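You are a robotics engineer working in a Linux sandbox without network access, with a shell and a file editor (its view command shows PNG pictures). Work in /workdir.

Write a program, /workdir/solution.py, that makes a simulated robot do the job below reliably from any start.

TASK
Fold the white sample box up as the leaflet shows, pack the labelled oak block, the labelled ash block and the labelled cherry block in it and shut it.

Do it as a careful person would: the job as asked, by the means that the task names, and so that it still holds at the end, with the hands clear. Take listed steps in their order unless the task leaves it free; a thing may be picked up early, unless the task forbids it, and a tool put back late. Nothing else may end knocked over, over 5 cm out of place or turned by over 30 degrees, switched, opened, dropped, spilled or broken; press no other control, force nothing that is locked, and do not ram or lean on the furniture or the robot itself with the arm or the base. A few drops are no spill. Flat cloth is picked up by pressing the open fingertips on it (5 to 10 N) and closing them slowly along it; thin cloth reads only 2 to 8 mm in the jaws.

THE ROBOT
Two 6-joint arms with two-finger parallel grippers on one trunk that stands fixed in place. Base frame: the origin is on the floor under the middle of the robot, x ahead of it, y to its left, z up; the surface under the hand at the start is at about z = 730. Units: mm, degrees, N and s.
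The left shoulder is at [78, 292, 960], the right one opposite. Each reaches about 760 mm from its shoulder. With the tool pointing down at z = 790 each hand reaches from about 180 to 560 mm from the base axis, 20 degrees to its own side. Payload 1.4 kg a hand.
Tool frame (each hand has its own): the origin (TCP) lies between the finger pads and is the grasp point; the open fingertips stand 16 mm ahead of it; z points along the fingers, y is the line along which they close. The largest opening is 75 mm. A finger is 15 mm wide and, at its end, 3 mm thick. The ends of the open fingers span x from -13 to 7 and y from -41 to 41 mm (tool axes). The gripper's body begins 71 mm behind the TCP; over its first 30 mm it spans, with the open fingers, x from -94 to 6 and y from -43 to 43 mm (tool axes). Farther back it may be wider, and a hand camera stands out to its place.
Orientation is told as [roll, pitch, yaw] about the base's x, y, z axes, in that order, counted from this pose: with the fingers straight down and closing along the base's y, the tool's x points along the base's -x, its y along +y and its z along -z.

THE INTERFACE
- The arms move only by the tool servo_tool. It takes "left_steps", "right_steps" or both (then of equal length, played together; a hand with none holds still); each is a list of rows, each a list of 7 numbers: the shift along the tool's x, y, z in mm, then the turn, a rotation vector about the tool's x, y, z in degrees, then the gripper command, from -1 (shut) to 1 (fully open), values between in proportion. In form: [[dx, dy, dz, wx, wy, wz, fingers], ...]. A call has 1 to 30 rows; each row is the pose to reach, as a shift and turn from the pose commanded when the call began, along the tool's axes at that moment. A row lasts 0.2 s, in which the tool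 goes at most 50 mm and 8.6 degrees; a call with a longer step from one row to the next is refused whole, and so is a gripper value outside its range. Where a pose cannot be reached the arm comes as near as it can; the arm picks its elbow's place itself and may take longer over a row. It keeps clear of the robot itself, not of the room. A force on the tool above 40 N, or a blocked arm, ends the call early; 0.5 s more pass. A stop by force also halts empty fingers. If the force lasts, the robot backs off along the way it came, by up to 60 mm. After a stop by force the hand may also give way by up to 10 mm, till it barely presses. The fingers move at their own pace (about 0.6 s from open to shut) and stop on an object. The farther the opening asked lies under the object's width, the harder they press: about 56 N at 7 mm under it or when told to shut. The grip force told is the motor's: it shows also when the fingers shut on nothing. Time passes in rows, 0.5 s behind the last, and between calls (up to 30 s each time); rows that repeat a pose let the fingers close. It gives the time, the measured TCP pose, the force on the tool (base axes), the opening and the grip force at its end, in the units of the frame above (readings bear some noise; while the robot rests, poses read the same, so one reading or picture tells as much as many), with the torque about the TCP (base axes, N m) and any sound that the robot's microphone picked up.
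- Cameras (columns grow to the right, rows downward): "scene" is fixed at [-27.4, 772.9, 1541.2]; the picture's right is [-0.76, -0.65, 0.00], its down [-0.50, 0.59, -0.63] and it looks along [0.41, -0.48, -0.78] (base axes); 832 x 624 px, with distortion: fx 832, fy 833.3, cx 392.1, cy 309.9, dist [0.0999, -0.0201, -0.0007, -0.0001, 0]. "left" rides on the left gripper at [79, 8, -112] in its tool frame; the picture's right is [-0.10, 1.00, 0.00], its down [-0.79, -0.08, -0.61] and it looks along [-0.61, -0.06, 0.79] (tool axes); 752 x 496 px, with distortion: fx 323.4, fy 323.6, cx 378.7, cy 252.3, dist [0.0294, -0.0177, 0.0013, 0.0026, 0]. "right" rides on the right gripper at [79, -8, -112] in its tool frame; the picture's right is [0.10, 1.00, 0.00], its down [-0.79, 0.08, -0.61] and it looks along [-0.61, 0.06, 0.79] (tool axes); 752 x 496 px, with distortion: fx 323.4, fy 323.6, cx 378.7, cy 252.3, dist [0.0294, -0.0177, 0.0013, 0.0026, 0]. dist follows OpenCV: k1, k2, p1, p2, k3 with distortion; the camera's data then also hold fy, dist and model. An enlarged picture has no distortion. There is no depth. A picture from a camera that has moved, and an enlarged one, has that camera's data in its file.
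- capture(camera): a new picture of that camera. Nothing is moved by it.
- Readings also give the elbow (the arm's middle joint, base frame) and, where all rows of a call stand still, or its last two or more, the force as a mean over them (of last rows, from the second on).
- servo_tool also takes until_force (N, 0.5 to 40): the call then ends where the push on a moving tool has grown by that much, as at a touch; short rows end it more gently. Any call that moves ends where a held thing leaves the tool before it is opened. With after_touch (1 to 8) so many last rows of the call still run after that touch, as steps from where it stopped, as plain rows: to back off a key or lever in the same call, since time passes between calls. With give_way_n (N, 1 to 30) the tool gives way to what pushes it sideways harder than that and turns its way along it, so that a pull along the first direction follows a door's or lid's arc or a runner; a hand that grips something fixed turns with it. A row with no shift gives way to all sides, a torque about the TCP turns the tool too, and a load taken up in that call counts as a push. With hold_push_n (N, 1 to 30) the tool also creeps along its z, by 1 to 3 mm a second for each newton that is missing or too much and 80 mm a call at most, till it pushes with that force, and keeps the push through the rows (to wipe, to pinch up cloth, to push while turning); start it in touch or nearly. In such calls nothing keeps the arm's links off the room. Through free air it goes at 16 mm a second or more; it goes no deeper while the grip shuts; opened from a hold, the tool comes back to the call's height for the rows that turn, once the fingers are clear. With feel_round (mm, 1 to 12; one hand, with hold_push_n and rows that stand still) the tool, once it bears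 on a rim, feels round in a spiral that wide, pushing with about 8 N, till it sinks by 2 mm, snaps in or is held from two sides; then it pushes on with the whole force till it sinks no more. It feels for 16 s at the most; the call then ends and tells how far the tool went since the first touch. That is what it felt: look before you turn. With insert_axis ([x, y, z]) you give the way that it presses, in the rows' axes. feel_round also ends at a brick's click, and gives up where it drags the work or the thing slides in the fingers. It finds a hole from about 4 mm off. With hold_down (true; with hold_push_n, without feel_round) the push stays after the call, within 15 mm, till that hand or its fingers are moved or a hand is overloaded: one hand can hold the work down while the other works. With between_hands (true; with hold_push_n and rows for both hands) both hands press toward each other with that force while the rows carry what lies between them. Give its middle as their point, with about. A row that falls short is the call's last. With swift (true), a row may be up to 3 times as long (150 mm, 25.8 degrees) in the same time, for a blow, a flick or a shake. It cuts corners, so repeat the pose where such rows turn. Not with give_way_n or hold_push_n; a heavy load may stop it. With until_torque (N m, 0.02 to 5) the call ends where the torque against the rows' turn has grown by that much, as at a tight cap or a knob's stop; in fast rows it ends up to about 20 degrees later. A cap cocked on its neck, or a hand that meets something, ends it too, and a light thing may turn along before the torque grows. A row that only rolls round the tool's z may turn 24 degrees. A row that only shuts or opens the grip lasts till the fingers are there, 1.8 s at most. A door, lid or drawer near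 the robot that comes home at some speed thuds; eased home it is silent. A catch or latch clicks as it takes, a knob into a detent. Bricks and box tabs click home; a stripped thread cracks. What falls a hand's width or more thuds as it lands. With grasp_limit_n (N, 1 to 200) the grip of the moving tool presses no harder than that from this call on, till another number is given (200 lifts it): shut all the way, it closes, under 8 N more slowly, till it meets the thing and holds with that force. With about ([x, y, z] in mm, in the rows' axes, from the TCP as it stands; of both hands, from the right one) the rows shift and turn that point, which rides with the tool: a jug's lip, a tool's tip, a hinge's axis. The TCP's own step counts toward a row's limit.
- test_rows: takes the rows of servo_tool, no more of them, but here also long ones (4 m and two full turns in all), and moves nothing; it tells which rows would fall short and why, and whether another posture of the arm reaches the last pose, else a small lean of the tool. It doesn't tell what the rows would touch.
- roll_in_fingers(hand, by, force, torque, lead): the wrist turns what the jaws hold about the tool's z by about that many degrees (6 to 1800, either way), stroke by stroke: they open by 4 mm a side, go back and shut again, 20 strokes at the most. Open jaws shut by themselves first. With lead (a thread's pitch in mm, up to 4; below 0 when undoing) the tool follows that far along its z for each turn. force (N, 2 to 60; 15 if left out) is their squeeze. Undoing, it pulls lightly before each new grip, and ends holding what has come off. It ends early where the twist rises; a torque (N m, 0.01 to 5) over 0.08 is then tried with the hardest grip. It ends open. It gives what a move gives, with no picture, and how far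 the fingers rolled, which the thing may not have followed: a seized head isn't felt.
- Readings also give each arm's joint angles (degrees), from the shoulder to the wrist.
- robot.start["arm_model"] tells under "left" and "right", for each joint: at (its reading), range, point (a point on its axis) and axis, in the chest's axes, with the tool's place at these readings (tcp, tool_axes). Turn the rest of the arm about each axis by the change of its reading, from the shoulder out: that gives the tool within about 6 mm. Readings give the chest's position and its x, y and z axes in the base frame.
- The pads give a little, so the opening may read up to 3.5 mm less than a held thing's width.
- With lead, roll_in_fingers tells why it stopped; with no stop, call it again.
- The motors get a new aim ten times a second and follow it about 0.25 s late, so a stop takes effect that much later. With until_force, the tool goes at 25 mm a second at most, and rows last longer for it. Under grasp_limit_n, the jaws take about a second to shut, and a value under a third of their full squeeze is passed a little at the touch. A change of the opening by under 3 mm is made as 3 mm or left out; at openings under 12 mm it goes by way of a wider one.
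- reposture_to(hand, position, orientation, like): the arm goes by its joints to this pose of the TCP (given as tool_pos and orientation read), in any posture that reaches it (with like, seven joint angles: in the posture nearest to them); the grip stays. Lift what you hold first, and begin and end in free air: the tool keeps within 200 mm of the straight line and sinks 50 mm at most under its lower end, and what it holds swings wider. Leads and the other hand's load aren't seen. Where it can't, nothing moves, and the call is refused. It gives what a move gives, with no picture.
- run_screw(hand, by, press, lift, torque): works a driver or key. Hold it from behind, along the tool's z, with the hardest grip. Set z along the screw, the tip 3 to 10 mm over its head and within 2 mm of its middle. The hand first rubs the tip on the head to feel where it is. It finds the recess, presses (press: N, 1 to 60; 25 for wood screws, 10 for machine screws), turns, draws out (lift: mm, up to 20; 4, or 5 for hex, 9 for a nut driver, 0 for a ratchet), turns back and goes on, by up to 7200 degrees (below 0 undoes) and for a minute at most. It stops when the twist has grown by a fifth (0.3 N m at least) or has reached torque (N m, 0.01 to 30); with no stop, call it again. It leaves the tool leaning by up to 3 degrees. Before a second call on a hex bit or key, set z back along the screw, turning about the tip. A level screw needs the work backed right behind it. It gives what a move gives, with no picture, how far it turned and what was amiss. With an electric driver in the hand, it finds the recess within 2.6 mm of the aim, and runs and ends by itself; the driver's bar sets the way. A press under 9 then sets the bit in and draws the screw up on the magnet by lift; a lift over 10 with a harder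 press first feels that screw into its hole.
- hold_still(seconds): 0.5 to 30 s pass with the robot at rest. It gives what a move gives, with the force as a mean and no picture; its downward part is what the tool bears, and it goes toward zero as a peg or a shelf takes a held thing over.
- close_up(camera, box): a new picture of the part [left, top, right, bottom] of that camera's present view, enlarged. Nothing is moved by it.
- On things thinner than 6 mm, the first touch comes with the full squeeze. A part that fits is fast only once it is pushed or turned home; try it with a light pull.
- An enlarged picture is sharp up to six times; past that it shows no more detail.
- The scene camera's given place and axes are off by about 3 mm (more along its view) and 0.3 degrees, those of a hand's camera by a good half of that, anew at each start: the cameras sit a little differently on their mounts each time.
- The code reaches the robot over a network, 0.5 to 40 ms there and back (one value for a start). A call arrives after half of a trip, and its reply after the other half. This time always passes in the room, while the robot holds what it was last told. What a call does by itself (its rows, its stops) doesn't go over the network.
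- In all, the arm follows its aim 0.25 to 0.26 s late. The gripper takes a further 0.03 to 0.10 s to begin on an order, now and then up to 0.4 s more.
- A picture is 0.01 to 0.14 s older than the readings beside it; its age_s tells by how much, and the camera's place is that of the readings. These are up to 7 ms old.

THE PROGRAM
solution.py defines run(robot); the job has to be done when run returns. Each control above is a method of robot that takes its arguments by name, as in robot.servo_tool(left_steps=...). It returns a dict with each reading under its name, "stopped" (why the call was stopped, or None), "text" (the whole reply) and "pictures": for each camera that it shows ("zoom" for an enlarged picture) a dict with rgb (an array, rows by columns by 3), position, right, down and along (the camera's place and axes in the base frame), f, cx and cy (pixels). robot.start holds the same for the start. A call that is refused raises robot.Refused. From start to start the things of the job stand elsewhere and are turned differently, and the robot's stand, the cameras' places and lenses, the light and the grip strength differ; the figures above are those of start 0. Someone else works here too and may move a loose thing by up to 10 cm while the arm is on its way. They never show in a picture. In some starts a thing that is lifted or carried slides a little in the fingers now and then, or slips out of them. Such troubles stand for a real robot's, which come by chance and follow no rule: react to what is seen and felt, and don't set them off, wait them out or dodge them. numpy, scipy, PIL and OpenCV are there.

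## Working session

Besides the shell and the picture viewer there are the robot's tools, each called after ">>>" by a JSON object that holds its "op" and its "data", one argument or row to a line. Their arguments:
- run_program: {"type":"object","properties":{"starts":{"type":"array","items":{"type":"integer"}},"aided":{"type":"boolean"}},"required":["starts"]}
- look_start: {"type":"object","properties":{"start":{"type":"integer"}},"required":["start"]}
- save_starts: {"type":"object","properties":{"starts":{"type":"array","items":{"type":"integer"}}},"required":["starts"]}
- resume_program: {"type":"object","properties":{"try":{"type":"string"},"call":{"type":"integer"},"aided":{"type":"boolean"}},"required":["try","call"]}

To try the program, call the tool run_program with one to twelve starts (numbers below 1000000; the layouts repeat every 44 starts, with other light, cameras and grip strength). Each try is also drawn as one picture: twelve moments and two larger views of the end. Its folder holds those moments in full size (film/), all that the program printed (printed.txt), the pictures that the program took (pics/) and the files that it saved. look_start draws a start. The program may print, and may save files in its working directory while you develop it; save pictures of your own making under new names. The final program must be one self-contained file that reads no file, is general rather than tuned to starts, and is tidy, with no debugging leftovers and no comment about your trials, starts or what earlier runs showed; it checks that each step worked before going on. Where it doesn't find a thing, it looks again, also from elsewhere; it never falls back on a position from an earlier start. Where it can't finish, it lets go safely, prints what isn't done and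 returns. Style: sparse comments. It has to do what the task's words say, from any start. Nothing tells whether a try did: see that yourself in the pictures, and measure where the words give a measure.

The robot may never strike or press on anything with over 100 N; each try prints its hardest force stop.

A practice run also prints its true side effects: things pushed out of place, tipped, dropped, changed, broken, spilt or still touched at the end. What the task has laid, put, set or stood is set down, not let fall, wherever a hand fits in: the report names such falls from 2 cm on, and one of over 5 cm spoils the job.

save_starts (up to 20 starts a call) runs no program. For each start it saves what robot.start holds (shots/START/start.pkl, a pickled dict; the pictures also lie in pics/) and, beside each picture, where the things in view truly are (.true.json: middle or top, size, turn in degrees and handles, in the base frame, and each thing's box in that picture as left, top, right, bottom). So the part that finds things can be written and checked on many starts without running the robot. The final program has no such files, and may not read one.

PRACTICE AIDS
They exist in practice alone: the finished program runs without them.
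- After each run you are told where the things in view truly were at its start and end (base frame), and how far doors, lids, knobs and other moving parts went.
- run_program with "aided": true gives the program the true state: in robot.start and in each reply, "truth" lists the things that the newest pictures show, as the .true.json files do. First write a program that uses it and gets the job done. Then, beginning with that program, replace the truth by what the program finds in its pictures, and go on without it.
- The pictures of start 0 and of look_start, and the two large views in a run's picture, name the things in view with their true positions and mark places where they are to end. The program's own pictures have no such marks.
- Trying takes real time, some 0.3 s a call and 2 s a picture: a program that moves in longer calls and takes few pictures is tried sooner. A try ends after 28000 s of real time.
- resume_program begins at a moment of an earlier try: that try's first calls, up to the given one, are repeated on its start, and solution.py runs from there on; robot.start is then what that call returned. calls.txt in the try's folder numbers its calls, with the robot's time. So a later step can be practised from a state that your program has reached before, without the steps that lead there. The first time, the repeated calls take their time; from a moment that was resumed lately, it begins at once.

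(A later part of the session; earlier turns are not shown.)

```bash
cd /workdir; cat src/place.py; cat src/pack.py
```

```text
# ---------------------------------------------------------------- placing and holding the box

Choice = namedtuple('Choice', 'score work holds')
HOLD_WIDTH = 30.0


class Work:
    """One way for one hand to do a job on the box. Its aims are in box axes."""
    cost = 0.0

    def __init__(self, cell, arm, *manner):
        self.cell, self.arm, self.fix, self.key = cell, arm, np.eye(4), (type(self), arm, *manner)

    def strain(self, spots):
        """What it costs to have the box held at these spots."""
        return 0.0

    def perform(self, hold=None):
        """Runs the work; with a hold, the other hand presses the box down meanwhile."""
        cell, holder = self.cell, Work(self.cell, self.cell.other(self.arm))
        if hold is None:
            self.come()
            return self.run()
        bring_both(cell, self.arm, moved(cell.box, self.outline()[0]), moved(cell.box, lifted(hold, 25)))
        glance(cell, holder.arm)
        holder.touch(hold, -hold.force[2])
        holder.go(pressing(hold, -hold.force[2]))
        self.sight()
        self.arm.brace = holder.arm, moved(cell.box, pressing(hold, -hold.force[2]))
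        self.run()
        self.arm.brace = None
        holder.step_off(hold, 30)

    def frame(self):
        return T(p=UP * self.arm.floor) @ self.cell.box @ self.fix

    def go(self, *aims, **options):
        self.arm.move(*[moved(self.frame(), aim) for aim in aims], **options)

    def row(self, aim):
        self.arm.opening = aim.opening
        return self.arm.row(moved(self.frame(), aim))

    def follow(self, *aims):
        self.arm.follow([moved(self.frame(), aim) for aim in aims], step=8)

    def come(self):
        bring(self.cell, self.arm, *[moved(self.cell.box, aim) for aim in self.outline()])
        glance(self.cell, self.arm)

    def sight(self):
        """Corrects this hand's aims by what its camera sees while the other hand has the box."""
        box = self.cell.box
        with suppress(Trouble):
            glance(self.cell, self.arm)
        self.fix, self.cell.box = inv(box) @ self.cell.box, box

    def blame(self):
        """What it costs that this way, or ways like it, have failed."""
        return sum(6 * count * np.mean([a == b for a, b in zip(key, self.key)]) ** 3
                   for key, count in self.cell.failures.items() if key[:2] == self.key[:2])

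    def stand(self, aim, press, sideways=NONE):
        self.go(lifted(aim, 8), step=15, ease=True)
        self.arm.settle()
        self.go(lifted(aim, 0), *(pressing(aim, n) for n in (2, 4, 8) if n < press), pressing(aim, press, sideways), step=3)

    def touch(self, aim, press=7.0):
        """Stands on the aim, and learns from what is felt how this arm's heights are off."""
        self.stand(aim, press)
        error = self.where(aim.at)[2] - apply(pressing(aim, press).pose, aim.at)[2]
        self.arm.floor = np.clip(self.arm.floor + np.clip(error, -6, 6), -9, 9)
        note('   touch', self.arm.hand, round(error, 1), round(self.arm.floor, 1))  #D

    def step_off(self, aim, height):
        self.go(pressing(aim, 3), lifted(aim, 4), lifted(aim, height), step=15)

    def where(self, at):
        return apply(inv(self.frame()) @ self.arm.pose(), at)


def footholds(spots, opening, leans=(-15, 0, 15, 25, 35, 42)):
    return [Aim(placed((*spot, CARD), leaning(heading, lean), sole(lean)), NONE, sole(lean), opening)
            for spot in spots for heading in range(-180, 180, 15) for lean in leans]


def capped(margin):
    return np.minimum(margin, 25) + 0.05 * margin


class Holds:
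    """The aims at which the other hand may press on the box while the work is at these points of its outline."""

    def __init__(self, aims, press, during=slice(None), card=None, lead=102.0):
        self.aims, self.press, self.during, self.card, self.lead = aims, press, during, card, lead
        self.stack = stacked([pressing(aim, 1.0) for aim in aims])
        self.spots = np.array([apply(aim.pose, aim.at) for aim in aims])

    def reachable(self, cell, box, arm):
        aims = moved(box, self.stack._replace(force=self.stack.force * self.press))
        near = np.flatnonzero(arm.kin.inverse(aims.pose)[1] > 0)
        aims = Aim(*(column[near] for column in aims))
        press = self.press * np.minimum(1, self.lead / loaded(cell, arm, aims)[2])
        margin, led, _ = loaded(cell, arm, aims._replace(force=aims.force * press[:, None] / self.press))
        cost = 5 * np.arccos(-aims.pose[:, 2, 2].clip(-1, 1)) + self.press / 30 * (self.press - press)
        good = np.flatnonzero(margin > 0)
        return near[good], margin[good], cost[good], press[good], balls(arm, aims.pose[good], aims.opening[good]), led[good]

    def best(self, reachable, work, own, ahead, card, ceiling, floor):
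        index, margin, cost, press, centres, led = reachable
        best, own, ahead = (floor, None), own[self.during], ahead[self.during]
        if not len(index):
            return best
        margin = np.minimum(margin, between(centres, own) - 8)
        cost = cost + (work.strain(self.spots[index]) if self.card is None else 0)
        for i in np.argsort(cost - capped(margin))[:60]:
            if min(ceiling, capped(margin[i]) - cost[i]) <= best[0]:
                break
            m = min(margin[i], 2 * apart(centres[i:i + 1], card)[0],
                    between(np.array([led[i], centres[i], centres[i] + 28 * UP]), np.r_[own, ahead]).min() - 4)
            if min(ceiling, capped(m) - cost[i]) > best[0]:
                best = min(ceiling, capped(m) - cost[i]), self.aims[index[i]]._replace(force=-UP * press[i])
        return best


def standing_on(spots, press):
    return Holds(footholds(spots, HOLD_WIDTH), press)


class Job:
    """The ways of doing one job, and what the other hand has to do meanwhile."""

    def __init__(self, cell, works, moving=(), sweep=(), *holds):
        self.cell, self.works, self.holds = cell, works, holds
        self.outlines = {arm: stacked([aim for work in works if work.arm is arm for aim in work.outline()])
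                         for arm in {work.arm for work in works}}
        self.still = card_points(cell.angles, [name for name in PANELS if name not in moving])
        self.swept = np.concatenate([self.still] + [card_points({**cell.angles, **angles}, moving) for angles in sweep])

    def rate_works(self, box):
        rated = []
        for arm, outline in self.outlines.items():
            works = [work for work in self.works if work.arm is arm]
            aims = moved(box, outline)
            margin, led, lead = loaded(self.cell, arm, aims)
            centres = balls(arm, aims.pose, aims.opening)
            margin = np.minimum(margin, (125 - lead) / 2).reshape(len(works), -1).min(1)
            for work, m, own, ahead in zip(works, margin, np.split(centres, len(works)), np.split(led, len(works))):
                if m > 0:
                    m = min(m, 3 * apart(own, apply(box, self.still)).min() + 10)
                rated.append((capped(m) - work.cost - work.blame(), work, own, ahead))
        return sorted(rated, key=lambda item: -item[0])

    def rate(self, box, only=None):
        best, reachable = Choice(-99.0, None, ()), {}
        for score, work, own, ahead in self.rate_works(box)[:16]:
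            if score <= best.score or only not in (None, work):
                continue
            other, chosen = self.cell.other(work.arm), []
            for holds in self.holds:
                if (holds, other) not in reachable:
                    reachable[holds, other] = holds.reachable(self.cell, box, other)
                card = apply(box, self.swept if holds.card is None else holds.card)
                score, hold = holds.best(reachable[holds, other], work, own, ahead, card, score, best.score)
                if hold is None:
                    break
                chosen.append(hold)
            else:
                best = Choice(score, work, chosen)
        return best


class Both:
    """A job that is to be done where the next one has room too."""

    def __init__(self, first, second):
        self.first, self.second = first, second

    def rate(self, box):
        choice = self.first.rate(box)
        return choice if choice.score < -10 else choice._replace(score=min(choice.score, self.second.rate(box).score))


def fits(cell, box, points):
    """By how much the box at that place clears the leaflet and the board, and stays on the table."""
    points = apply(box, points)
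    margins = [outside(apply(inv(frame), points), low, high).min() for frame, low, high in cell.obstacles.values()]
    return min(margins + [apply(box, (0, 50, 0))[0] - cell.table_edge - 50])


def better_place(cell, job, least):
    """The nearest place for the box where the job has room to spare."""
    points = card_points(cell.angles, above=-9)[:-1:3]
    here = vec(*cell.box[:2, 3], yaw_of(cell.box))
    yaws = range(-36, 37, 9) if standing(cell) else here[2:]
    grid = np.array([(x, y, yaw) for x in range(330, 520, 15) for y in range(0, 300, 25) for yaw in yaws], float)
    grid = grid[np.argsort(np.linalg.norm((grid - here) * (1, 0.6, 2.2), axis=1))]
    best, tried = (least, None), []
    for place in grid:
        box = flat_pose(*place)
        margin = fits(cell, box, points)
        if margin < 12 or any(np.abs((place - p) / (16, 26, 10)).max() < 1 and s < -25 for p, s in tried):
            continue
        if min(fits(cell, blend(cell.box, box, share), points) for share in (0.33, 0.67)) < min(6, fits(cell, cell.box, points) - 3):
            continue
        score = job.rate(box).score
        tried.append((place, score))
        score = min(score, 1.3 * margin)
        if score > best[0]:
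            best = (score, box)
        if best[1] is not None and best[0] > 21 - len(tried) / 12 or len(tried) > 200:
            break
    note('   searched', len(tried), round(best[0]), best[1] is not None and (best[1][:2, 3], round(yaw_of(best[1]))))  #D
    return best[1]


def standing(cell):
    return [name for name in ('side+', 'side-') if cell.angles[name] > 50]


def best_on_way(cell, job, goal):
    """Of the job's ways, the one with most room while the box goes to the goal."""
    scores = {}
    for share in (0, 0.5, 1):
        for score, work, *_ in job.rate_works(blend(cell.box, goal, share)):
            scores[work] = min(score, scores.get(work, 99))
    return max(scores.items(), key=lambda item: item[1])


class Wall(Work):
    """Grasps a side wall from above, and leaves it as upright as it will stay."""

    def __init__(self, cell, arm, name, along, flip, lean):
        super().__init__(cell, arm, along, flip, lean)
        self.name, self.side, self.cost = name, np.sign(PANELS[name][1][0]), abs(lean) / 8 + abs(along) / 20
        self.grasp = placed((self.side * 96.5, along, 26 if cell.locked else 19), leaning(90 * flip, lean), sole(lean))

    @classmethod
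    def ways(cls, cell, name, leans):
        return [cls(cell, arm, name, along, flip, lean)
                for arm in cell.arms.values() for along in (-35, 0, 35) for flip in (1, -1) for lean in leans]

    def aim(self, angle=90.0, opening=1.0):
        return Aim(about(vec(self.side * 96.5, 0, 1.5), (0, self.side * (90 - angle), 0)) @ self.grasp, NONE, NONE, opening)

    def astride(self, height):
        splay = 47 * cos(self.cell.angles[self.name])
        opening = abs(splay) + (28 if self.cell.locked else 36)
        return moved(T(p=(self.side * splay / 2, 0, height)), self.aim(90, opening))

    def outline(self):
        return [self.astride(55), self.astride(0)]

    def take(self):
        self.go(self.astride(36), self.astride(0), step=15, ease=True)
        self.go(self.aim(90, 14), hold=1, grasp_limit_n=200)
        self.arm.grip(0.0, grasp_limit_n=45)
        told(self, 'wall')  #D
        if self.arm.read('opening') > 8:
            raise Trouble('the jaws have not closed on the wall')

    def leave(self):
        angle = 90 if self.cell.locked else 96
        self.go(self.aim(angle), hold=1)
        self.go(self.aim(angle, 28), hold=1)
        self.go(lifted(self.aim(90, 28), 60), step=15)

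    def run(self):
        self.take()
        self.leave()


def carry(cell, goal):
    """Takes the box by a standing side and slides it to the goal, or as far toward it as a hand can."""
    jobs = [Job(cell, Wall.ways(cell, name, (-30, -15, 0, 15, 30)), family(name)) for name in standing(cell)]
    for share in (1.0, 0.6, 0.3):
        end = blend(cell.box, goal, share)
        wall, score = max((best_on_way(cell, job, end) for job in jobs), key=lambda option: option[1])
        if score > 2:
            break
    else:
        return slide(cell, goal)
    note('  carry', wall.arm.hand, wall.name, wall.key[2:], round(score), share)  #D
    park(cell, cell.other(wall.arm))
    wall.come()
    wall.take()
    cell.box = end
    wall.go(wall.aim(), step=15, turn=4, ease=True)
    wall.arm.settle()
    wall.leave()


class Slide(Work):
    """Shifts the box under two fingertips, which can't turn it."""
    PRESS = 8.0

    def __init__(self, cell, arm, hold):
        super().__init__(cell, arm)
        self.hold, self.cost = hold, 20 + 20 * hold.pose[2, 2]

    def outline(self):
        return [lifted(self.hold, 30), pressing(self.hold, self.PRESS)]


def slide(cell, goal):
    way = goal[:3, 3] - cell.box[:3, 3]
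    end, holds = T(p=1.15 * way) @ cell.box, footholds([(0, 0), (0, 40), (0, -30)], 70, (0, 15, 25, 35))
    hand, score = best_on_way(cell, Job(cell, [Slide(cell, arm, hold) for arm in cell.arms.values() for hold in holds]), end)
    note('  slide', hand.arm.hand, round(score))  #D
    if score < -3:
        raise Trouble('the box is out of reach')
    park(cell, cell.other(hand.arm))
    hand.come()
    hand.stand(hand.hold, hand.PRESS)
    cell.box = end
    hand.go(pressing(hand.hold, hand.PRESS, 2.8 * way / max(np.linalg.norm(way), 6) @ end[:3, :3]), step=12, hold=1)
    hand.step_off(hand.hold, 60)
    cell.box = T(p=-0.15 * way) @ end


def let_go(cell):
    for arm in cell.arms.values():
        arm.brace, arm.laden = None, False
    for arm in sorted(cell.arms.values(), key=lambda arm: np.linalg.norm(arm.force)):
        if apply(arm.pose(), TIP)[2] < TABLE + 60 or apart(balls(arm, arm.pose()[None], arm.opening), cell.card()) < 5:
            with suppress(Trouble):
                arm.move(Aim(arm.pose()))
            with suppress(Trouble):
                arm.grip(75.0, hold=1, grasp_limit_n=200)
            with suppress(Trouble):
                retreat(cell, arm, 70)


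def attempt(cell, action, *worked):
    """Whether the action ran through; lets go if not, and looks at what has come of it."""
    try:
        action()
        through = True
    except Trouble as trouble:
        note('TROUBLE', trouble); peek(cell)  #D
        let_go(cell)
        through = False
    check(cell, *worked)
    return through


def arrange(cell, job, least=8.0):
    """How to do the job; the box is slid elsewhere first if the arms have too little room."""
    for _ in range(5):
        choice = job.rate(cell.box)
        goal = None if choice.score >= least else better_place(cell, job, choice.score + 3)
        if goal is None:
            break
        attempt(cell, lambda: (carry if standing(cell) else slide)(cell, goal), *standing(cell))
        least -= 1.5
    else:
        choice = job.rate(cell.box)
    if choice.score < -4 - 6 * cell.failures.total():
        raise Trouble('the arms have no room at the box')
    cell.chosen = choice.work.key
    tell(cell, choice)  #D
    return choice


def perform(cell, job, worked, least=4.0):
    checkpoint(cell)  #D
    _, work, holds = arrange(cell, job, least)
    return attempt(cell, lambda: work.perform(*holds), *worked)

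# ---------------------------------------------------------------- packing

PLACES = (53.0, -53.0, 0.0)


def block_grasp(flip, lean, along=0.0):
    """The tool's pose in the block's axes: jaws across it, leaning along it."""
    return placed((along, 0, -2), leaning(90 - 90 * flip, flip * lean), sole(flip * lean))


def place_of(u):
    return flat_pose(u, 2, 90, CARD + BLOCK[2] / 2)


class Put(Work):
    """Stands for setting the blocks down in the box."""

    def __init__(self, cell, arm, flip, lean):
        super().__init__(cell, arm, flip, lean)
        self.grasp = block_grasp(flip, lean)

    def outline(self):
        return [lifted(Aim(place_of(u) @ self.grasp, opening=46.0), height) for u in PLACES[:2] for height in (40, 75)]


def ferry(start, end, count=7):
    """Level poses from above one place of a block to above another."""
    turn, heights = wrap(yaw_of(end) - yaw_of(start)), np.linspace(start[2, 3] + 60, end[2, 3] + 72, count)
    return [flat_pose(*(start[:2, 3] + (end[:2, 3] - start[:2, 3]) * share), yaw_of(start) + turn * share, max(height, TABLE + 84))
            for share, height in zip(np.linspace(0, 1, count), heights)]


def plan_ferry(cell, arm, block, goal):
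    """The best way to take the block to the goal: its room, the block's poses on the way, and the grasp."""
    options, card, dice = [], cell.card(), np.random.default_rng(cell.failures.total())
    for start in (block.pose, block.pose @ flat_pose(0, 0, 180, 0)):
        way = np.array([start, *ferry(start, goal), goal])
        for flip, lean, along in product((1, -1), range(-48, 49, 12), (0, -25, 25)):
            grasp = block_grasp(flip, lean, along)
            poses = way @ grasp
            margin = room(cell, arm, poses, 60.0, at_block=True).min()
            if margin > 0:
                margin = min(margin, 2 * apart(balls(arm, poses, 46.0), card).min() + 20)
            merit = 16 + capped(margin) - abs(lean) / 5 - abs(along) / 4 + dice.uniform(0, 5 * cell.failures.total())
            options.append((margin - 3 if margin < 3 else merit, way, grasp))
    return max(options, key=lambda option: option[0])


def sight_block(cell, arm, block):
    """Where the block lies as seen from the hand that hovers over it."""
    cell.wait()
    seen = blocks_in(cell, cell.look(arm.hand), block.pose[:3, 3], 90)
    label = apply(block.pose, (LABEL_PLACE, 0, 0))
    for other in seen:
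        if np.linalg.norm(apply(other.pose, (LABEL_PLACE, 0, 0)) - label) < 22:
            turn = wrap(yaw_of(other.pose) - yaw_of(block.pose), 180)
            if abs(turn) < 8:
                return T(p=apply(other.pose, (LABEL_PLACE, 0, 0)) - label) @ about(label, UP * turn)
    raise Trouble('a block has moved')


def set_down(arm, aim):
    arm.move(lifted(aim, 8), step=15, ease=True)
    arm.settle()
    arm.move(pressing(aim, 4), step=3, hold=1)
    arm.laden, loose = False, aim._replace(opening=arm.read('opening') + 8)
    arm.move(loose, hold=2)
    arm.move(lifted(loose, 75), step=12)


def holding(arm):
    return abs(arm.read('opening') - BLOCK[1]) < 5


def pack_block(cell, arm, block, way, grasp):
    pick = Aim(way[0] @ grasp, opening=66.0)
    bring(cell, arm, lifted(pick, 60), *[Aim(pose @ grasp, opening=66.0) for pose in way])
    pick = moved(sight_block(cell, arm, block), pick)
    arm.move(lifted(pick, 22), ease=True)
    arm.settle()
    arm.move(pick, pressing(lifted(pick, -7), 5), step=6, hold=1)
    error = apply(arm.pose(), TIP)[2] - apply(arm.goal(), TIP)[2]
    pick = lifted(pick, np.clip(error, -4, 6))
    arm.move(pick, step=3)
    arm.grip(0.0, hold=2, grasp_limit_n=40)
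    note('   held', arm.read('opening'), arm.read('grasp_force'), 'touch %.1f' % error)  #D
    if not holding(arm):
        raise Trouble('the block is not in the jaws')
    pick, arm.laden = pick._replace(opening=0.0), True
    *over, put = [Aim(pose @ grasp, opening=0.0) for pose in way[1:]]
    try:
        arm.move(lifted(pick, 20), *over, ease=True)
        arm.settle()
        peek(cell, arm.hand)  #D
        if not holding(arm):
            raise Trouble('the block has slipped out')
        set_down(arm, put)
    except Trouble:
        if arm.laden and holding(arm):
            arm.move(Aim(raised(arm.pose(), 85)), over[0])
            set_down(arm, pick)
        raise


def plan_relay(cell, arm, block, goal):
    """The best way to a free place on the table, from where a new grasp takes the block to the goal."""
    options, card = [(-99.0, None, None)], cell.card(above=-9)
    for y, x in product(range(-40, -350, -60), (400, 340, 460)):
        place = flat_pose(x, y, yaw_of(goal), TABLE + BLOCK[2] / 2)
        corners = apply(place, [(u, v, 0) for u in (-55, 0, 55) for v in (-45, 45)])
        margins = [outside(apply(inv(frame), corners), low, high).min() for frame, low, high in cell.obstacles.values()]
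        if min(*margins, cdist(corners, card).min() - 30, corners[:, 0].min() - cell.table_edge) > 20:
            score, way, grasp = plan_ferry(cell, arm, block, place)
            if score > 0 and options[-1][0] < 30:
                options.append((min(score, plan_ferry(cell, arm, block._replace(pose=place), goal)[0]), way, grasp))
    return max(options, key=lambda option: option[0])


def handier(cell, arm, block, others, goal):
    """The shift on the board after which the block is easiest to take to the goal."""
    board, ways = cell.obstacles['board'][0], []
    for u, v in product((-42, 0, 42), (-72, -36, 0, 36, 72)):
        way = board[:3, :3] @ (u, v, 0)
        there = block._replace(pose=T(p=way) @ block.pose)
        free = all(abs(apply(inv(other.pose), there.pose[:3, 3])[1]) > 66 for other in others)
        if (u or v) and free and np.all(np.abs(apply(inv(board), there.pose[:3, 3])[:2]) < BOARD[:2] / 2 - 20):
            ways.append((plan_ferry(cell, arm, there, goal)[0] - np.hypot(u, v) / 12, way))
    if not ways:
        raise Trouble('a block is out of reach')
    return max(ways, key=lambda option: option[0])[1]


def drag_block(cell, arm, block, way):
    """Draws a block that lies too far to be grasped nearer, under two fingertips."""
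    here, options = block.pose[:3, 3], []
    for heading, lean, opening in product(range(-180, 180, 10), range(0, 66, 8), (50.0, 16.0)):
        aim = Aim(placed(here + UP * BLOCK[2] / 2, leaning(heading, lean), sole(lean)), NONE, sole(lean), opening)
        if abs(aim.pose[:3, 1] @ block.pose[:3, 1]) * opening < 24:
            poses = np.array([T(p=shift) @ aim.pose for shift in (35 * UP, NONE, way, way + 35 * UP)])
            options.append((capped(room(cell, arm, poses, opening, at_block=True).min()) - lean / 6 + opening / 10, aim))
    aim = max(options, key=lambda option: option[0])[1]
    bring(cell, arm, lifted(aim, 35))
    aim = moved(sight_block(cell, arm, block), aim)
    arm.move(lifted(aim, 8), step=15, ease=True)
    arm.settle()
    end = moved(T(p=way), aim)
    arm.move(pressing(aim, 2), pressing(aim, 5), step=3)
    arm.move(pressing(end, 5, 2.5 * unit(way)), step=10, hold=1)
    arm.move(pressing(end, 2), lifted(end, 35), step=10)


def take_stock(cell):
    """The blocks in the box and those elsewhere; looks farther afield till all are found."""
    box, board = cell.box[:3, 3], cell.obstacles['board'][0][:3, 3]
    left, right = cell.arms.values()
    blocks, earlier = [], []
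    for arm, spot, radius in [(right, box, 90), (right, board, 130), (left, box, 90), (right, (box + board) / 2, 130),
                              (right, board, 200), (right, box, 90), (left, apply(cell.box, (0, 150, 0)), 200)]:
        other = cell.other(arm)
        if apart(bulk(other), spot + np.outer((50, 150, 250), UP)) < 110:
            park(cell, other)
        blocks = distinct(blocks + scout(cell, arm, spot + 20 * UP, earlier[2:], radius))
        earlier.append(arm.q)
        if len(blocks) >= len(BLOCKS):
            break
    inside = [np.abs(apply(inv(cell.box), block.pose[:3, 3])[:2]).max() < 75 for block in blocks]
    return [b for b, x in zip(blocks, inside) if x], [b for b, x in zip(blocks, inside) if not x]


def free_place(cell, packed):
    """Where across the box the next block goes: in the middle of the widest gap, or at its outer end."""
    spans = sorted((u.min(), u.max()) for block in packed
                   for u in [apply(inv(cell.box) @ block.pose, [(x, y, 0) for x in (-55, 55) for y in (-21, 21)])[:, 0]])
    ends = [-85.0, *np.ravel(spans), 85.0]
    low, high = max(zip(ends[::2], ends[1::2]), key=lambda pair: pair[1] - pair[0])
    return PLACES[0] if high == 85 and low < 24 else PLACES[1] if low == -85 and high > -24 else (low + high) / 2, high - low


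def pack(cell):
    arm = cell.arms['right']
    packing = Job(cell, [Put(cell, arm, flip, lean) for flip in (1, -1) for lean in (12, 24)])
    cell.failures.clear()
    arrange(cell, Both(packing, Shutting(cell)), 4.0)
    for _ in range(16):
        checkpoint(cell)  #D
        packed, loose = take_stock(cell)
        if len(packed) >= len(BLOCKS):
            return
        if not loose:
            continue
        u, width = free_place(cell, packed)
        if width < BLOCK[1] + 8:
            block = max(packed, key=lambda block: abs(wrap(yaw_of(inv(cell.box) @ block.pose) - 90, 180))
                        + np.abs(apply(inv(cell.box), block.pose[:3, 3])[0] - PLACES).min())
            loose, (u, width) = [block], free_place(cell, [other for other in packed if other is not block])
        loose.sort(key=lambda block: list(BLOCKS).index(block.name))
        goal = cell.box @ place_of(u)
        plans = [(block, *plan_ferry(cell, arm, block, goal)) for block in loose]
        block, score, way, grasp = max(plans, key=lambda plan: min(plan[1], 18))
        note('pack', len(packed), len(loose), block.name, round(score), 'u %.0f' % u, grasp[:3, 2], grasp[:3, 3])  #D
        if score < 0:
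            score, way, grasp = plan_relay(cell, arm, block, goal)
            note('  relay', round(score), score > 0 and way[-1][:3, 3])  #D
        if score >= 0:
            cell.failures[block.name] += not attempt(cell, lambda: pack_block(cell, arm, block, way, grasp))
        else:
            shift = handier(cell, arm, block, [other for other in loose if other is not block], goal)
            note('  shift', shift)  #D
            attempt(cell, lambda: drag_block(cell, arm, block, shift))
    raise Trouble('%d of the blocks are in the box' % len(packed))
```

```bash
cd /workdir; cat src/lid.py src/main.py src/cell.py
```

```text
# ---------------------------------------------------------------- the lid

def lid_angles(slope):
    back = min(90.0, max(0.6 * slope, slope - 13))
    return {'back': back, 'lid': slope - back}


def lid_frame(slope):
    """From axes on the lid's outer face (u, away from its hinge, inward) to box axes."""
    return panel_frames(lid_angles(slope))['lid'] @ T(p=(0, 134.7, 0))


def lid_slope(cell):
    return cell.angles['back'] + cell.angles['lid']


def front_holds(cell, slope, during=slice(None)):
    grasps = [Aim(placed((u, -83.2, 42), leaning(heading, lean), NONE), NONE, NONE, 28.0)
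              for u in (-55, 0, 55) for heading in (0, 180) for lean in (-45, -30, -15, 0, 15, 30, 45)]
    return Holds(grasps, 5.0, during, card_points({**cell.angles, **lid_angles(slope)}, family('back')))


class LidWork(Work):
    """While the lid goes up, the other hand grasps the front wall, or the box would tip."""

    def perform(self, hold):
        cell = self.cell
        self.holder, self.hold = Work(cell, cell.other(self.arm)), hold
        bring_both(cell, self.arm, moved(cell.box, self.outline()[0]), moved(cell.box, lifted(hold, 45)))
        glance(cell, self.holder.arm)
        self.holder.go(lifted(hold, 25), lifted(hold, 0), step=15, ease=True)
        self.holder.arm.grip(0.0, grasp_limit_n=40)
        self.holder.go(pressing(hold, 5)._replace(opening=0.0), hold=2)
        self.sight()
        self.run()

    def free_front(self):
        self.holder.go(lifted(self.hold, 0)._replace(opening=0.0))
        self.holder.go(lifted(self.hold, 0), hold=1)
        self.holder.go(lifted(self.hold, 32), moved(T(p=vec(0, -90, 0)), lifted(self.hold, 40)))


class Lift(LidWork):
    """Takes the lid up by a wing, which turns between the pads, till it stays ajar."""

    def __init__(self, cell, arm, side, splay):
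        super().__init__(cell, arm, side, splay)
        self.side, self.splay, self.cost = side, splay, abs(20 - splay) / 5

    def grasped(self, slope, opening=0.0):
        lid = lid_frame(slope)
        wing = lid @ T(rv((0, self.side * self.splay, 0)), (self.side * 92.2, 95, 1.5))
        R = wing[:3, :3] @ rv((-0.75 * slope - 6, 0, 0)) @ leaning(-90, 0)
        return Aim(placed(apply(wing, (0, 0, 30)), R, NONE), NONE, NONE, opening)

    def outline(self):
        start = self.grasped(max(0, lid_slope(self.cell)), 68)
        return [start._replace(pose=backed(start.pose, 45)), start, self.grasped(45), self.grasped(90)]

    def run(self):
        start = max(0, lid_slope(self.cell))
        self.arm.settle()
        self.go(self.grasped(start, 68), step=12, ease=True)
        self.arm.grip(0.0, hold=1, grasp_limit_n=30)
        self.arm.grip(0.0, hold=3, grasp_limit_n=14)
        told(self, 'wing')  #D
        if self.arm.read('opening') < 1.2:
            raise Trouble('the wing is not in the jaws')
        self.go(*map(self.grasped, np.linspace(start, 90, 19)[1:]), hold=12)
        told(self, 'up', 'scene')  #D
        loose = self.grasped(45, 40)
        self.go(*map(self.grasped, (78, 66, 55, 45)), loose, loose, loose._replace(pose=backed(loose.pose, 60)))
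        self.free_front()


class Poke(Work):
    """Lays the straight sides of both fingers on the other wing, one at its crease, and folds it in."""
    WIDTH = 22.0

    def __init__(self, cell, arm, side, lean):
        super().__init__(cell, arm, side, lean)
        self.side, self.lean = side, lean

    def beside(self, slope, off=0.0, squeeze=0.0):
        lid = lid_frame(slope)
        R = rv(lid[:3, 1] * self.side * -16) @ rv((self.lean * (slope / 150) ** 2, 0, 0)) @ leaning(90 - 90 * self.side, 0)
        at = vec(7, np.sign(R[:, 1] @ lid[:3, 2]) * self.WIDTH / 2, 16)
        tip = apply(lid, (self.side * (85.5 + off), 98, 29))
        return Aim(placed(tip, R, at), vec(-self.side * squeeze, 0, 0), at, self.WIDTH)

    def outline(self):
        return [self.beside(124, 45), self.beside(150, 25), self.beside(124, 0, 8), self.beside(150, 0, 8)]


class Push(LidWork):
    """The inner fingertip pushes the lid over from behind; the outer pad is there to fold a wing in."""
    WIDTH, TILT = 74.0, 22.0

    def __init__(self, cell, arm, side, lean):
        super().__init__(cell, arm, side, lean)
        self.side, self.lean, self.poke = side, lean, None

    def behind(self, slope, off=34.0, squeeze=0.0, push=1.3, gap=0.0):
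        lid = lid_frame(slope)
        along, inward = lid[:3, 1], lid[:3, 2]
        lean = np.interp(slope, (40, 110), (-24, self.lean))
        R = rv(along * self.side * np.interp(slope, (70, 120), (0, -self.TILT))) @ rv((lean, 0, 0)) @ leaning(90, 0)
        at = vec(7, -self.side * np.sign(R[0, 1]) * self.WIDTH / 2, 16)
        corner = apply(lid, (self.side * (14 + off), 163.5, 0))
        depth = np.interp(slope, (20, 120), (40, 52))
        tip = corner + depth * (R[:, 2] if slope < 90 + lean else -along) + vec(0, gap, 0)
        return Aim(placed(tip, R, at), push * inward - vec(self.side * squeeze, 0, 0), at, self.WIDTH)

    def first_slope(self):
        return float(np.clip(lid_slope(self.cell) - 10, 18, 100))

    def outline(self):
        first = self.first_slope()
        start = self.behind(first, gap=22, push=0)
        return [lifted(start, 60), start, *(self.behind(max(first, slope)) for slope in (60, 95, 124)),
                self.behind(180, 26, push=5), self.behind(124, 0, 8, 0), self.behind(150, 0, 8, 0)]

    def together(self, *steps):
        """Both hands go through (slope, this hand's distance, the other's distance, squeeze) in step."""
        self.arm.send([{**self.row(self.behind(slope, own, squeeze)), **self.poke.row(self.poke.beside(slope, other, squeeze))}
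                       for slope, own, other, squeeze in steps])

    def run(self):
        cell, poke, first = self.cell, self.poke, self.first_slope()
        self.go(self.behind(first, gap=22, push=0), step=12)
        self.go(*[self.behind(slope, push=min(1.3, slope / 40)) for slope in np.arange(124, first, -4.8)[::-1]], step=25)
        told(self, '124', 'scene')  #D
        self.free_front()
        cell.angles.update(lid_angles(124))
        poke.arm.opening = poke.WIDTH
        travel(cell, poke.arm, cell.box @ poke.outline()[0].pose)
        poke.arm.settle()
        poke.go(poke.beside(124, 30), step=8)
        self.together(*[(124, max(0, 34 - 5 * i), max(0, 30 - 4.4 * i), np.clip(1.3 * (i - 2), 0, 8)) for i in range(1, 13)])
        told(self, 'squeezed', 'scene')  #D
        self.together(*[(slope, 0, 0, 8) for slope in range(126, 155, 2)])
        told(self, '154', 'scene')  #D
        self.together(*[(154, off, off, squeeze) for off, squeeze in ((0, 6), (2, 4), (5, 2), (10, 0), (16, 0), (22, 0), (26, 0))])
        told(self, 'loose', 'scene')  #D
        poke.go(moved(T(p=vec(0, -90, 30)), poke.beside(154, 45)))
        self.go(*[self.behind(slope, 26, 0, 4) for slope in np.linspace(156, 180, 10)], step=15)
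        self.go(self.behind(180, 26, 0, 12), hold=15)
        told(self, 'pressed', 'scene')  #D
        self.go(*[lifted(self.behind(180, 26), height) for height in (4, 20, 70)], step=5)


class Shutting:
    """One hand pushes the lid over and folds the near wing in, the other folds the far wing in."""

    def __init__(self, cell):
        left, right = cell.arms.values()
        self.cell, self.pokes = cell, [Poke(cell, right, 1, lean) for lean in (30, 45, 58, 70)]
        self.pushes = Job(cell, [Push(cell, left, -1, lean) for lean in (-36, -24, -12, 0)], family('back'), [],
                          front_holds(cell, 124, slice(5)))
        self.outlines = [stacked(poke.outline()) for poke in self.pokes]

    def rate(self, box):
        options = []
        pokes = [(poke, *loaded(self.cell, poke.arm, moved(box, outline))) for poke, outline in zip(self.pokes, self.outlines)]
        for score, push, _, ahead in self.pushes.rate_works(box):
            for poke, margin, led, _ in pokes:
                clear = min(margin.min(), *(between(ahead[[i]], led[[i]])[0] for i in (-2, -1)))
                options.append((min(score, capped(clear)), push, poke))
        score, push, poke = max(options, key=lambda option: option[0])
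        push.poke = poke
        choice = Choice(score, push, ()) if score < -10 else self.pushes.rate(box, only=push)
        return choice._replace(score=min(score, choice.score))


def blocks_in_sight(cell):
    return scout(cell, cell.arms['right'], cell.box[:3, 3] + 20 * UP, radius=90)


def shut(cell):
    left, moving = cell.arms['left'], family('back')
    cell.failures.clear()
    for _ in range(6):
        if lid_slope(cell) < 20:
            lifting = Job(cell, [Lift(cell, left, side, splay) for side in (1, -1) for splay in (8, 16, 24)], moving,
                          [lid_angles(slope) for slope in (45, 90)], front_holds(cell, 90))
            perform(cell, lifting, ['back', 'lid'], 2.0)
        else:
            perform(cell, Shutting(cell), ['back', 'lid', 'wing+', 'wing-'], 2.0)
            cell.wait(8)
            check(cell, 'back', 'lid')
            if lid_slope(cell) > 175 and not blocks_in_sight(cell):
                return
        cell.failures[cell.chosen] += 1
    raise Trouble('the lid stays ajar')

# ---------------------------------------------------------------- the job

STEPS = [('finding the things', survey), ('folding the sides up', fold_sides), ('folding the ears in', fold_ears),
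         ('raising the front wall', raise_front), ('locking the front wall', roll_front),
         ("folding the lid's flaps", fold_lid_flaps), ('packing the blocks', pack), ('shutting the lid', shut)]


def run(robot):
    cell, steps = Cell(robot), list(STEPS)  #F
    cell, steps = begin(robot, list(STEPS))  #D
    try:
        while steps:
            stage(cell, steps)  #D
            steps[0][1](cell)
            steps.pop(0)
        print('The box is folded, packed and shut.')
    except (Trouble, robot.Refused) as trouble:
        print('Not done: %s (%s).' % (', '.join(name for name, _ in steps), trouble))
        let_go(cell)
    for arm in cell.arms.values():
        with suppress(Trouble):
            park(cell, arm)
    finish(cell)  #D

# ---------------------------------------------------------------- looking

class Cell:
    """The robot, and what is known of the things before it."""

    def __init__(self, robot):
        self.robot, self.reply, self.heard = robot, robot.start, ''
        self.box, self.angles, self.locked = flat_pose(400, 170, 0), dict.fromkeys(CREASES, 0.0), set()
        self.mount_errors = {name: np.zeros(6) for name in MOUNT}
        self.obstacles, self.table_edge = {}, 0.0
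        self.chosen, self.failures = None, Counter()
        self.arms = {hand: Arm(self, hand) for hand in ('left', 'right')}

    def other(self, arm):
        return self.arms['left' if arm.hand == 'right' else 'right']

    def card(self, names=PANELS, above=8.0):
        return apply(self.box, card_points(self.angles, names, above))

    def order(self, control, **arguments):
        self.reply = getattr(self.robot, control)(**arguments)
        self.heard += self.reply.get('heard') or ''
        return self.reply

    def wait(self, seconds=0.5):
        self.order('hold_still', seconds=seconds)

    def look(self, name):
        return View(self, name, self.robot.capture(camera=name)['pictures'][name])

    def zoom(self):
        scene = self.robot.start['pictures']['scene']
        local = apply(inv(camera_pose(scene)), self.card(above=-9)[:-1])
        pixels = local[:, :2] / local[:, 2:] * scene['f'] + (scene['cx'], scene['cy'])
        part = np.clip([pixels.min(0) - 45, pixels.max(0) + 45], 0, scene['rgb'].shape[1::-1]).astype(int)
        return View(self, 'scene', self.robot.close_up(camera='scene', box=part.ravel().tolist())['pictures']['zoom'])


def in_sight(cameras, points):
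    """For each place of a hand's camera, the share of the points that the gripper leaves in its picture."""
    local = (points - cameras[:, None, :3, 3]) @ cameras[:, :3, :3]
    x, y = np.moveaxis(local[..., :2] / np.maximum(local[..., 2:], 1), -1, 0)
    return ((np.abs(x) < 1.08) & (y > -0.73) & (y < 0.9 * np.maximum(0, np.abs(x) - 0.35) - 0.2)).mean(1)


def lookouts(arm, middle, distances, slants, count=4000):
    """Places of the arm's camera that have the middle in the upper half of the picture."""
    low, high = (-180, slants[0], -180, -28, distances[0]), (180, slants[1], 180, -20, distances[1])
    draws = np.random.default_rng(len(arm.cell.failures)).uniform(low, high, (count, 5))
    rays = Rotation.from_euler('ZYZ', draws[:, :3] + (0, 180, 0), degrees=True)
    cameras = np.tile(np.eye(4), (count, 1, 1))
    cameras[:, :3, :3] = (rays * Rotation.from_euler('X', draws[:, 3:4], degrees=True)).as_matrix()
    cameras[:, :3, 3] = middle - draws[:, 4:] * rays.apply(UP)
    return cameras


def go_look(cell, arm, points, earlier=(), distances=(270, 400), slants=(15, 50), focus=None):
    """Takes the arm's camera to where it sees these points, in a posture unlike those of earlier views."""
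    focus, other, now = points if focus is None else focus, cell.other(arm), arm.goal() @ arm.mount
    middle = (points.min(0) + points.max(0) + 2 * focus.mean(0)) / 4
    cameras = np.r_[[now], lookouts(arm, middle, distances, slants)]
    q, slack = arm.kin.inverse(cameras @ inv(arm.mount))
    rays = cameras[:, :3, 3] - middle
    distance = np.linalg.norm(rays, axis=1)
    merit = 20 * in_sight(cameras, points) + 20 * in_sight(cameras, focus) - np.abs(q - arm.q).max(1) / 25 - distance / 50
    merit += np.minimum(rays[:, 1] * (1 if arm.hand == 'left' else -1), 60) / 25
    merit[0] += 3 if distances[0] < distance[0] < distances[1] + 30 and rays[0, 2] > distance[0] * cos(slants[1] + 3) else -99
    if len(earlier):
        merit += np.minimum(cdist(q, np.array(earlier)).min(1), 80) / 4
    best = np.argsort(-merit)
    best = best[slack[best] > 6][:300]
    poses = cameras[best] @ inv(arm.mount)
    centres = balls(arm, poses, 75.0)
    margin = np.min([room(cell, arm, poses, 75.0) + 10, apart(centres, cell.card()), centres[:, TIPS, 2].min(1) - TABLE - 55,
                     between(centres, bulk(other)) - 10], 0)
    for i in best[margin > 25][:4]:
        with suppress(Trouble):
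            return travel(cell, arm, cameras[i] @ inv(arm.mount)) if i else None


def check(cell, *worked):
    """Looks at the box with all cameras, and again from elsewhere while they leave doubt."""
    box, angles, views = cell.box, dict(cell.angles), []
    shown = {name for crease in worked for name in family(crease)}
    for again in range(4):
        points = cell.card(above=-9)[:-1:6]
        for arm in cell.arms.values():
            go_look(cell, arm, points, [view.q for view in views if view.arm is arm], focus=cell.card(shown or PANELS, -9)[:-1:3])
        cell.wait()
        views = views[-3:] + [cell.look('left'), cell.look('right'), cell.zoom() if again < 2 else cell.look('scene')]
        doubts = track(cell, views, worked)
        found, share = support(cell, views)
        report(cell, views, worked, doubts)  #D
        if found < 60 or share < 0.6:
            cell.box, cell.angles = box, dict(angles)
        elif again or share > 0.7 and all(doubts[name] < 3 or name == 'inner' for name in worked):
            return
    raise Trouble('the box is not to be seen')


def glance(cell, arm):
    """Just before a hand touches the box: whether it is still there, and just where as seen from this hand."""
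    cell.wait()
    last, views = cell.box, [cell.look(arm.hand), cell.look('scene')]
    locate(cell, views)
    if np.any(np.greater(gap(last, cell.box), (7, 2.5))):
        raise Trouble('the box has moved')
    cell.box = last
    refine(cell, views[:1], (3, 2, 1.5), {name: 2.0 for name in CREASES if cell.angles[name] > 3}, shift=2.0)
    glanced(cell, views, last)  #D


def calibrate(cell):
    """Finds the flat blank, and learns from views of it how the arms' readings and the cameras' places are off."""
    views = [cell.look('scene')]
    cell.box = search(views, lambda eye: box_edges(flat_pose(400, 170, 0), cell.angles, eye), flat_pose(400, 170, 0), 220, 60, 12)[0]
    refine(cell, views, (12, 8, 5, 3, 2), {}, True)
    sights, points = [cell.look(hand) for hand in cell.arms], cell.card(above=-9)[:-1:6]
    for view in sights:
        register(cell, views, view)
    sights = [views[0], *sights]
    frame, score = find_leaflet(sights)
    cell.obstacles['leaflet'] = leaflet_block(T(p=(-25, 0, 0)) @ frame, 240) if score > 20 else leaflet_block(flat_pose(530, 0, 0), 900)
    postures = {arm: [arm.q] for arm in cell.arms.values()}
    for _ in range(7):
        for arm, earlier in postures.items():
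            go_look(cell, arm, points, earlier, (200, 330), (10, 55))
            earlier.append(arm.q)
        cell.wait()
        for hand in cell.arms:
            register(cell, views, cell.look(hand))
    for view in sights:
        view.locate()
    frame, score = find_leaflet(sights)
    if score > 20:
        cell.obstacles['leaflet'] = leaflet_block(frame)
    calibrated(cell, views, frame, score)  #D
    enough = all(sum(view.arm is arm for view in views) >= 4 for arm in postures)
    return sights + views[-6:] if enough and support(cell, [cell.look('scene')])[1] > 0.72 else None


def scout(cell, arm, spot, earlier=(), radius=130):
    """The blocks that this hand's camera sees from above the spot."""
    ring = np.arange(0, 360, 20)
    go_look(cell, arm, spot + radius * np.c_[cos(ring), sin(ring), 0 * ring], earlier, (280, 420), (0, 28 + 6 * len(earlier)))
    cell.wait()
    return blocks_in(cell, cell.look(arm.hand), spot, radius + 110)


def blocks_in(cell, view, spot, span):
    board, *corners = cell.obstacles['board']
    blocks = []
    for block in find_blocks(view, spot, span, TABLE + BOARD[2] + BLOCK[2]):
        ray = apply(block.pose, (LABEL_PLACE, 0, BLOCK[2] / 2)) - view.eye
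        drop = 0 if outside(apply(inv(board), block.pose[:3, 3]), *corners) < 0 else BOARD[2] - CARD / 2
        blocks.append(block._replace(pose=T(p=-drop * ray / ray[2]) @ block.pose))
    spotted(cell, view, blocks)  #D
    return blocks


def find_board(cell, views):
    """The board lies under the row of blocks."""
    arm, earlier = cell.arms['right'], []
    blocks = max((blocks_in(cell, view, vec(450, -180, TABLE), 320) for view in views), key=len)
    for place in [(450, -200), (300, -280), (600, -200), (450, -380), (450, -50), (450, -200)]:
        spot = np.mean([block.pose[:3, 3] for block in blocks], 0) if blocks else vec(*place, TABLE + 30)
        blocks = scout(cell, arm, spot, earlier)
        earlier.append(arm.q)
        if len(blocks) >= 3:
            break
    if not blocks:
        raise Trouble('the blocks are not to be seen')
    middle = np.median([block.pose[:3, 3] for block in blocks], 0)
    yaw = np.median([wrap(yaw_of(inv(blocks[0].pose) @ block.pose), 180) for block in blocks]) + yaw_of(blocks[0].pose)
    return flat_pose(*middle[:2], yaw), -BOARD / 2 * (1, 1, 2), vec(*BOARD[:2] / 2, BOARD[2] + BLOCK[2])


def survey(cell):
    # Till the board is found, it may lie anywhere.
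    cell.obstacles['board'] = flat_pose(0, 0, 0), vec(-2000, -2000, -99), vec(2000, 2000, 35)
    for _ in range(3):
        views = calibrate(cell)
        if views:
            break
        for arm in cell.arms.values():
            arm.offset[:] = 0
            park(cell, arm)
        cell.wait()
    else:
        raise Trouble('the blank is not to be seen')
    cell.obstacles['board'] = find_board(cell, views[:3])
    cell.table_edge = find_table_edge(cell, views)
    note('board', cell.obstacles['board'][0][:2, 3], round(yaw_of(cell.obstacles['board'][0])), 'edge', cell.table_edge)  #D
    check(cell)
```

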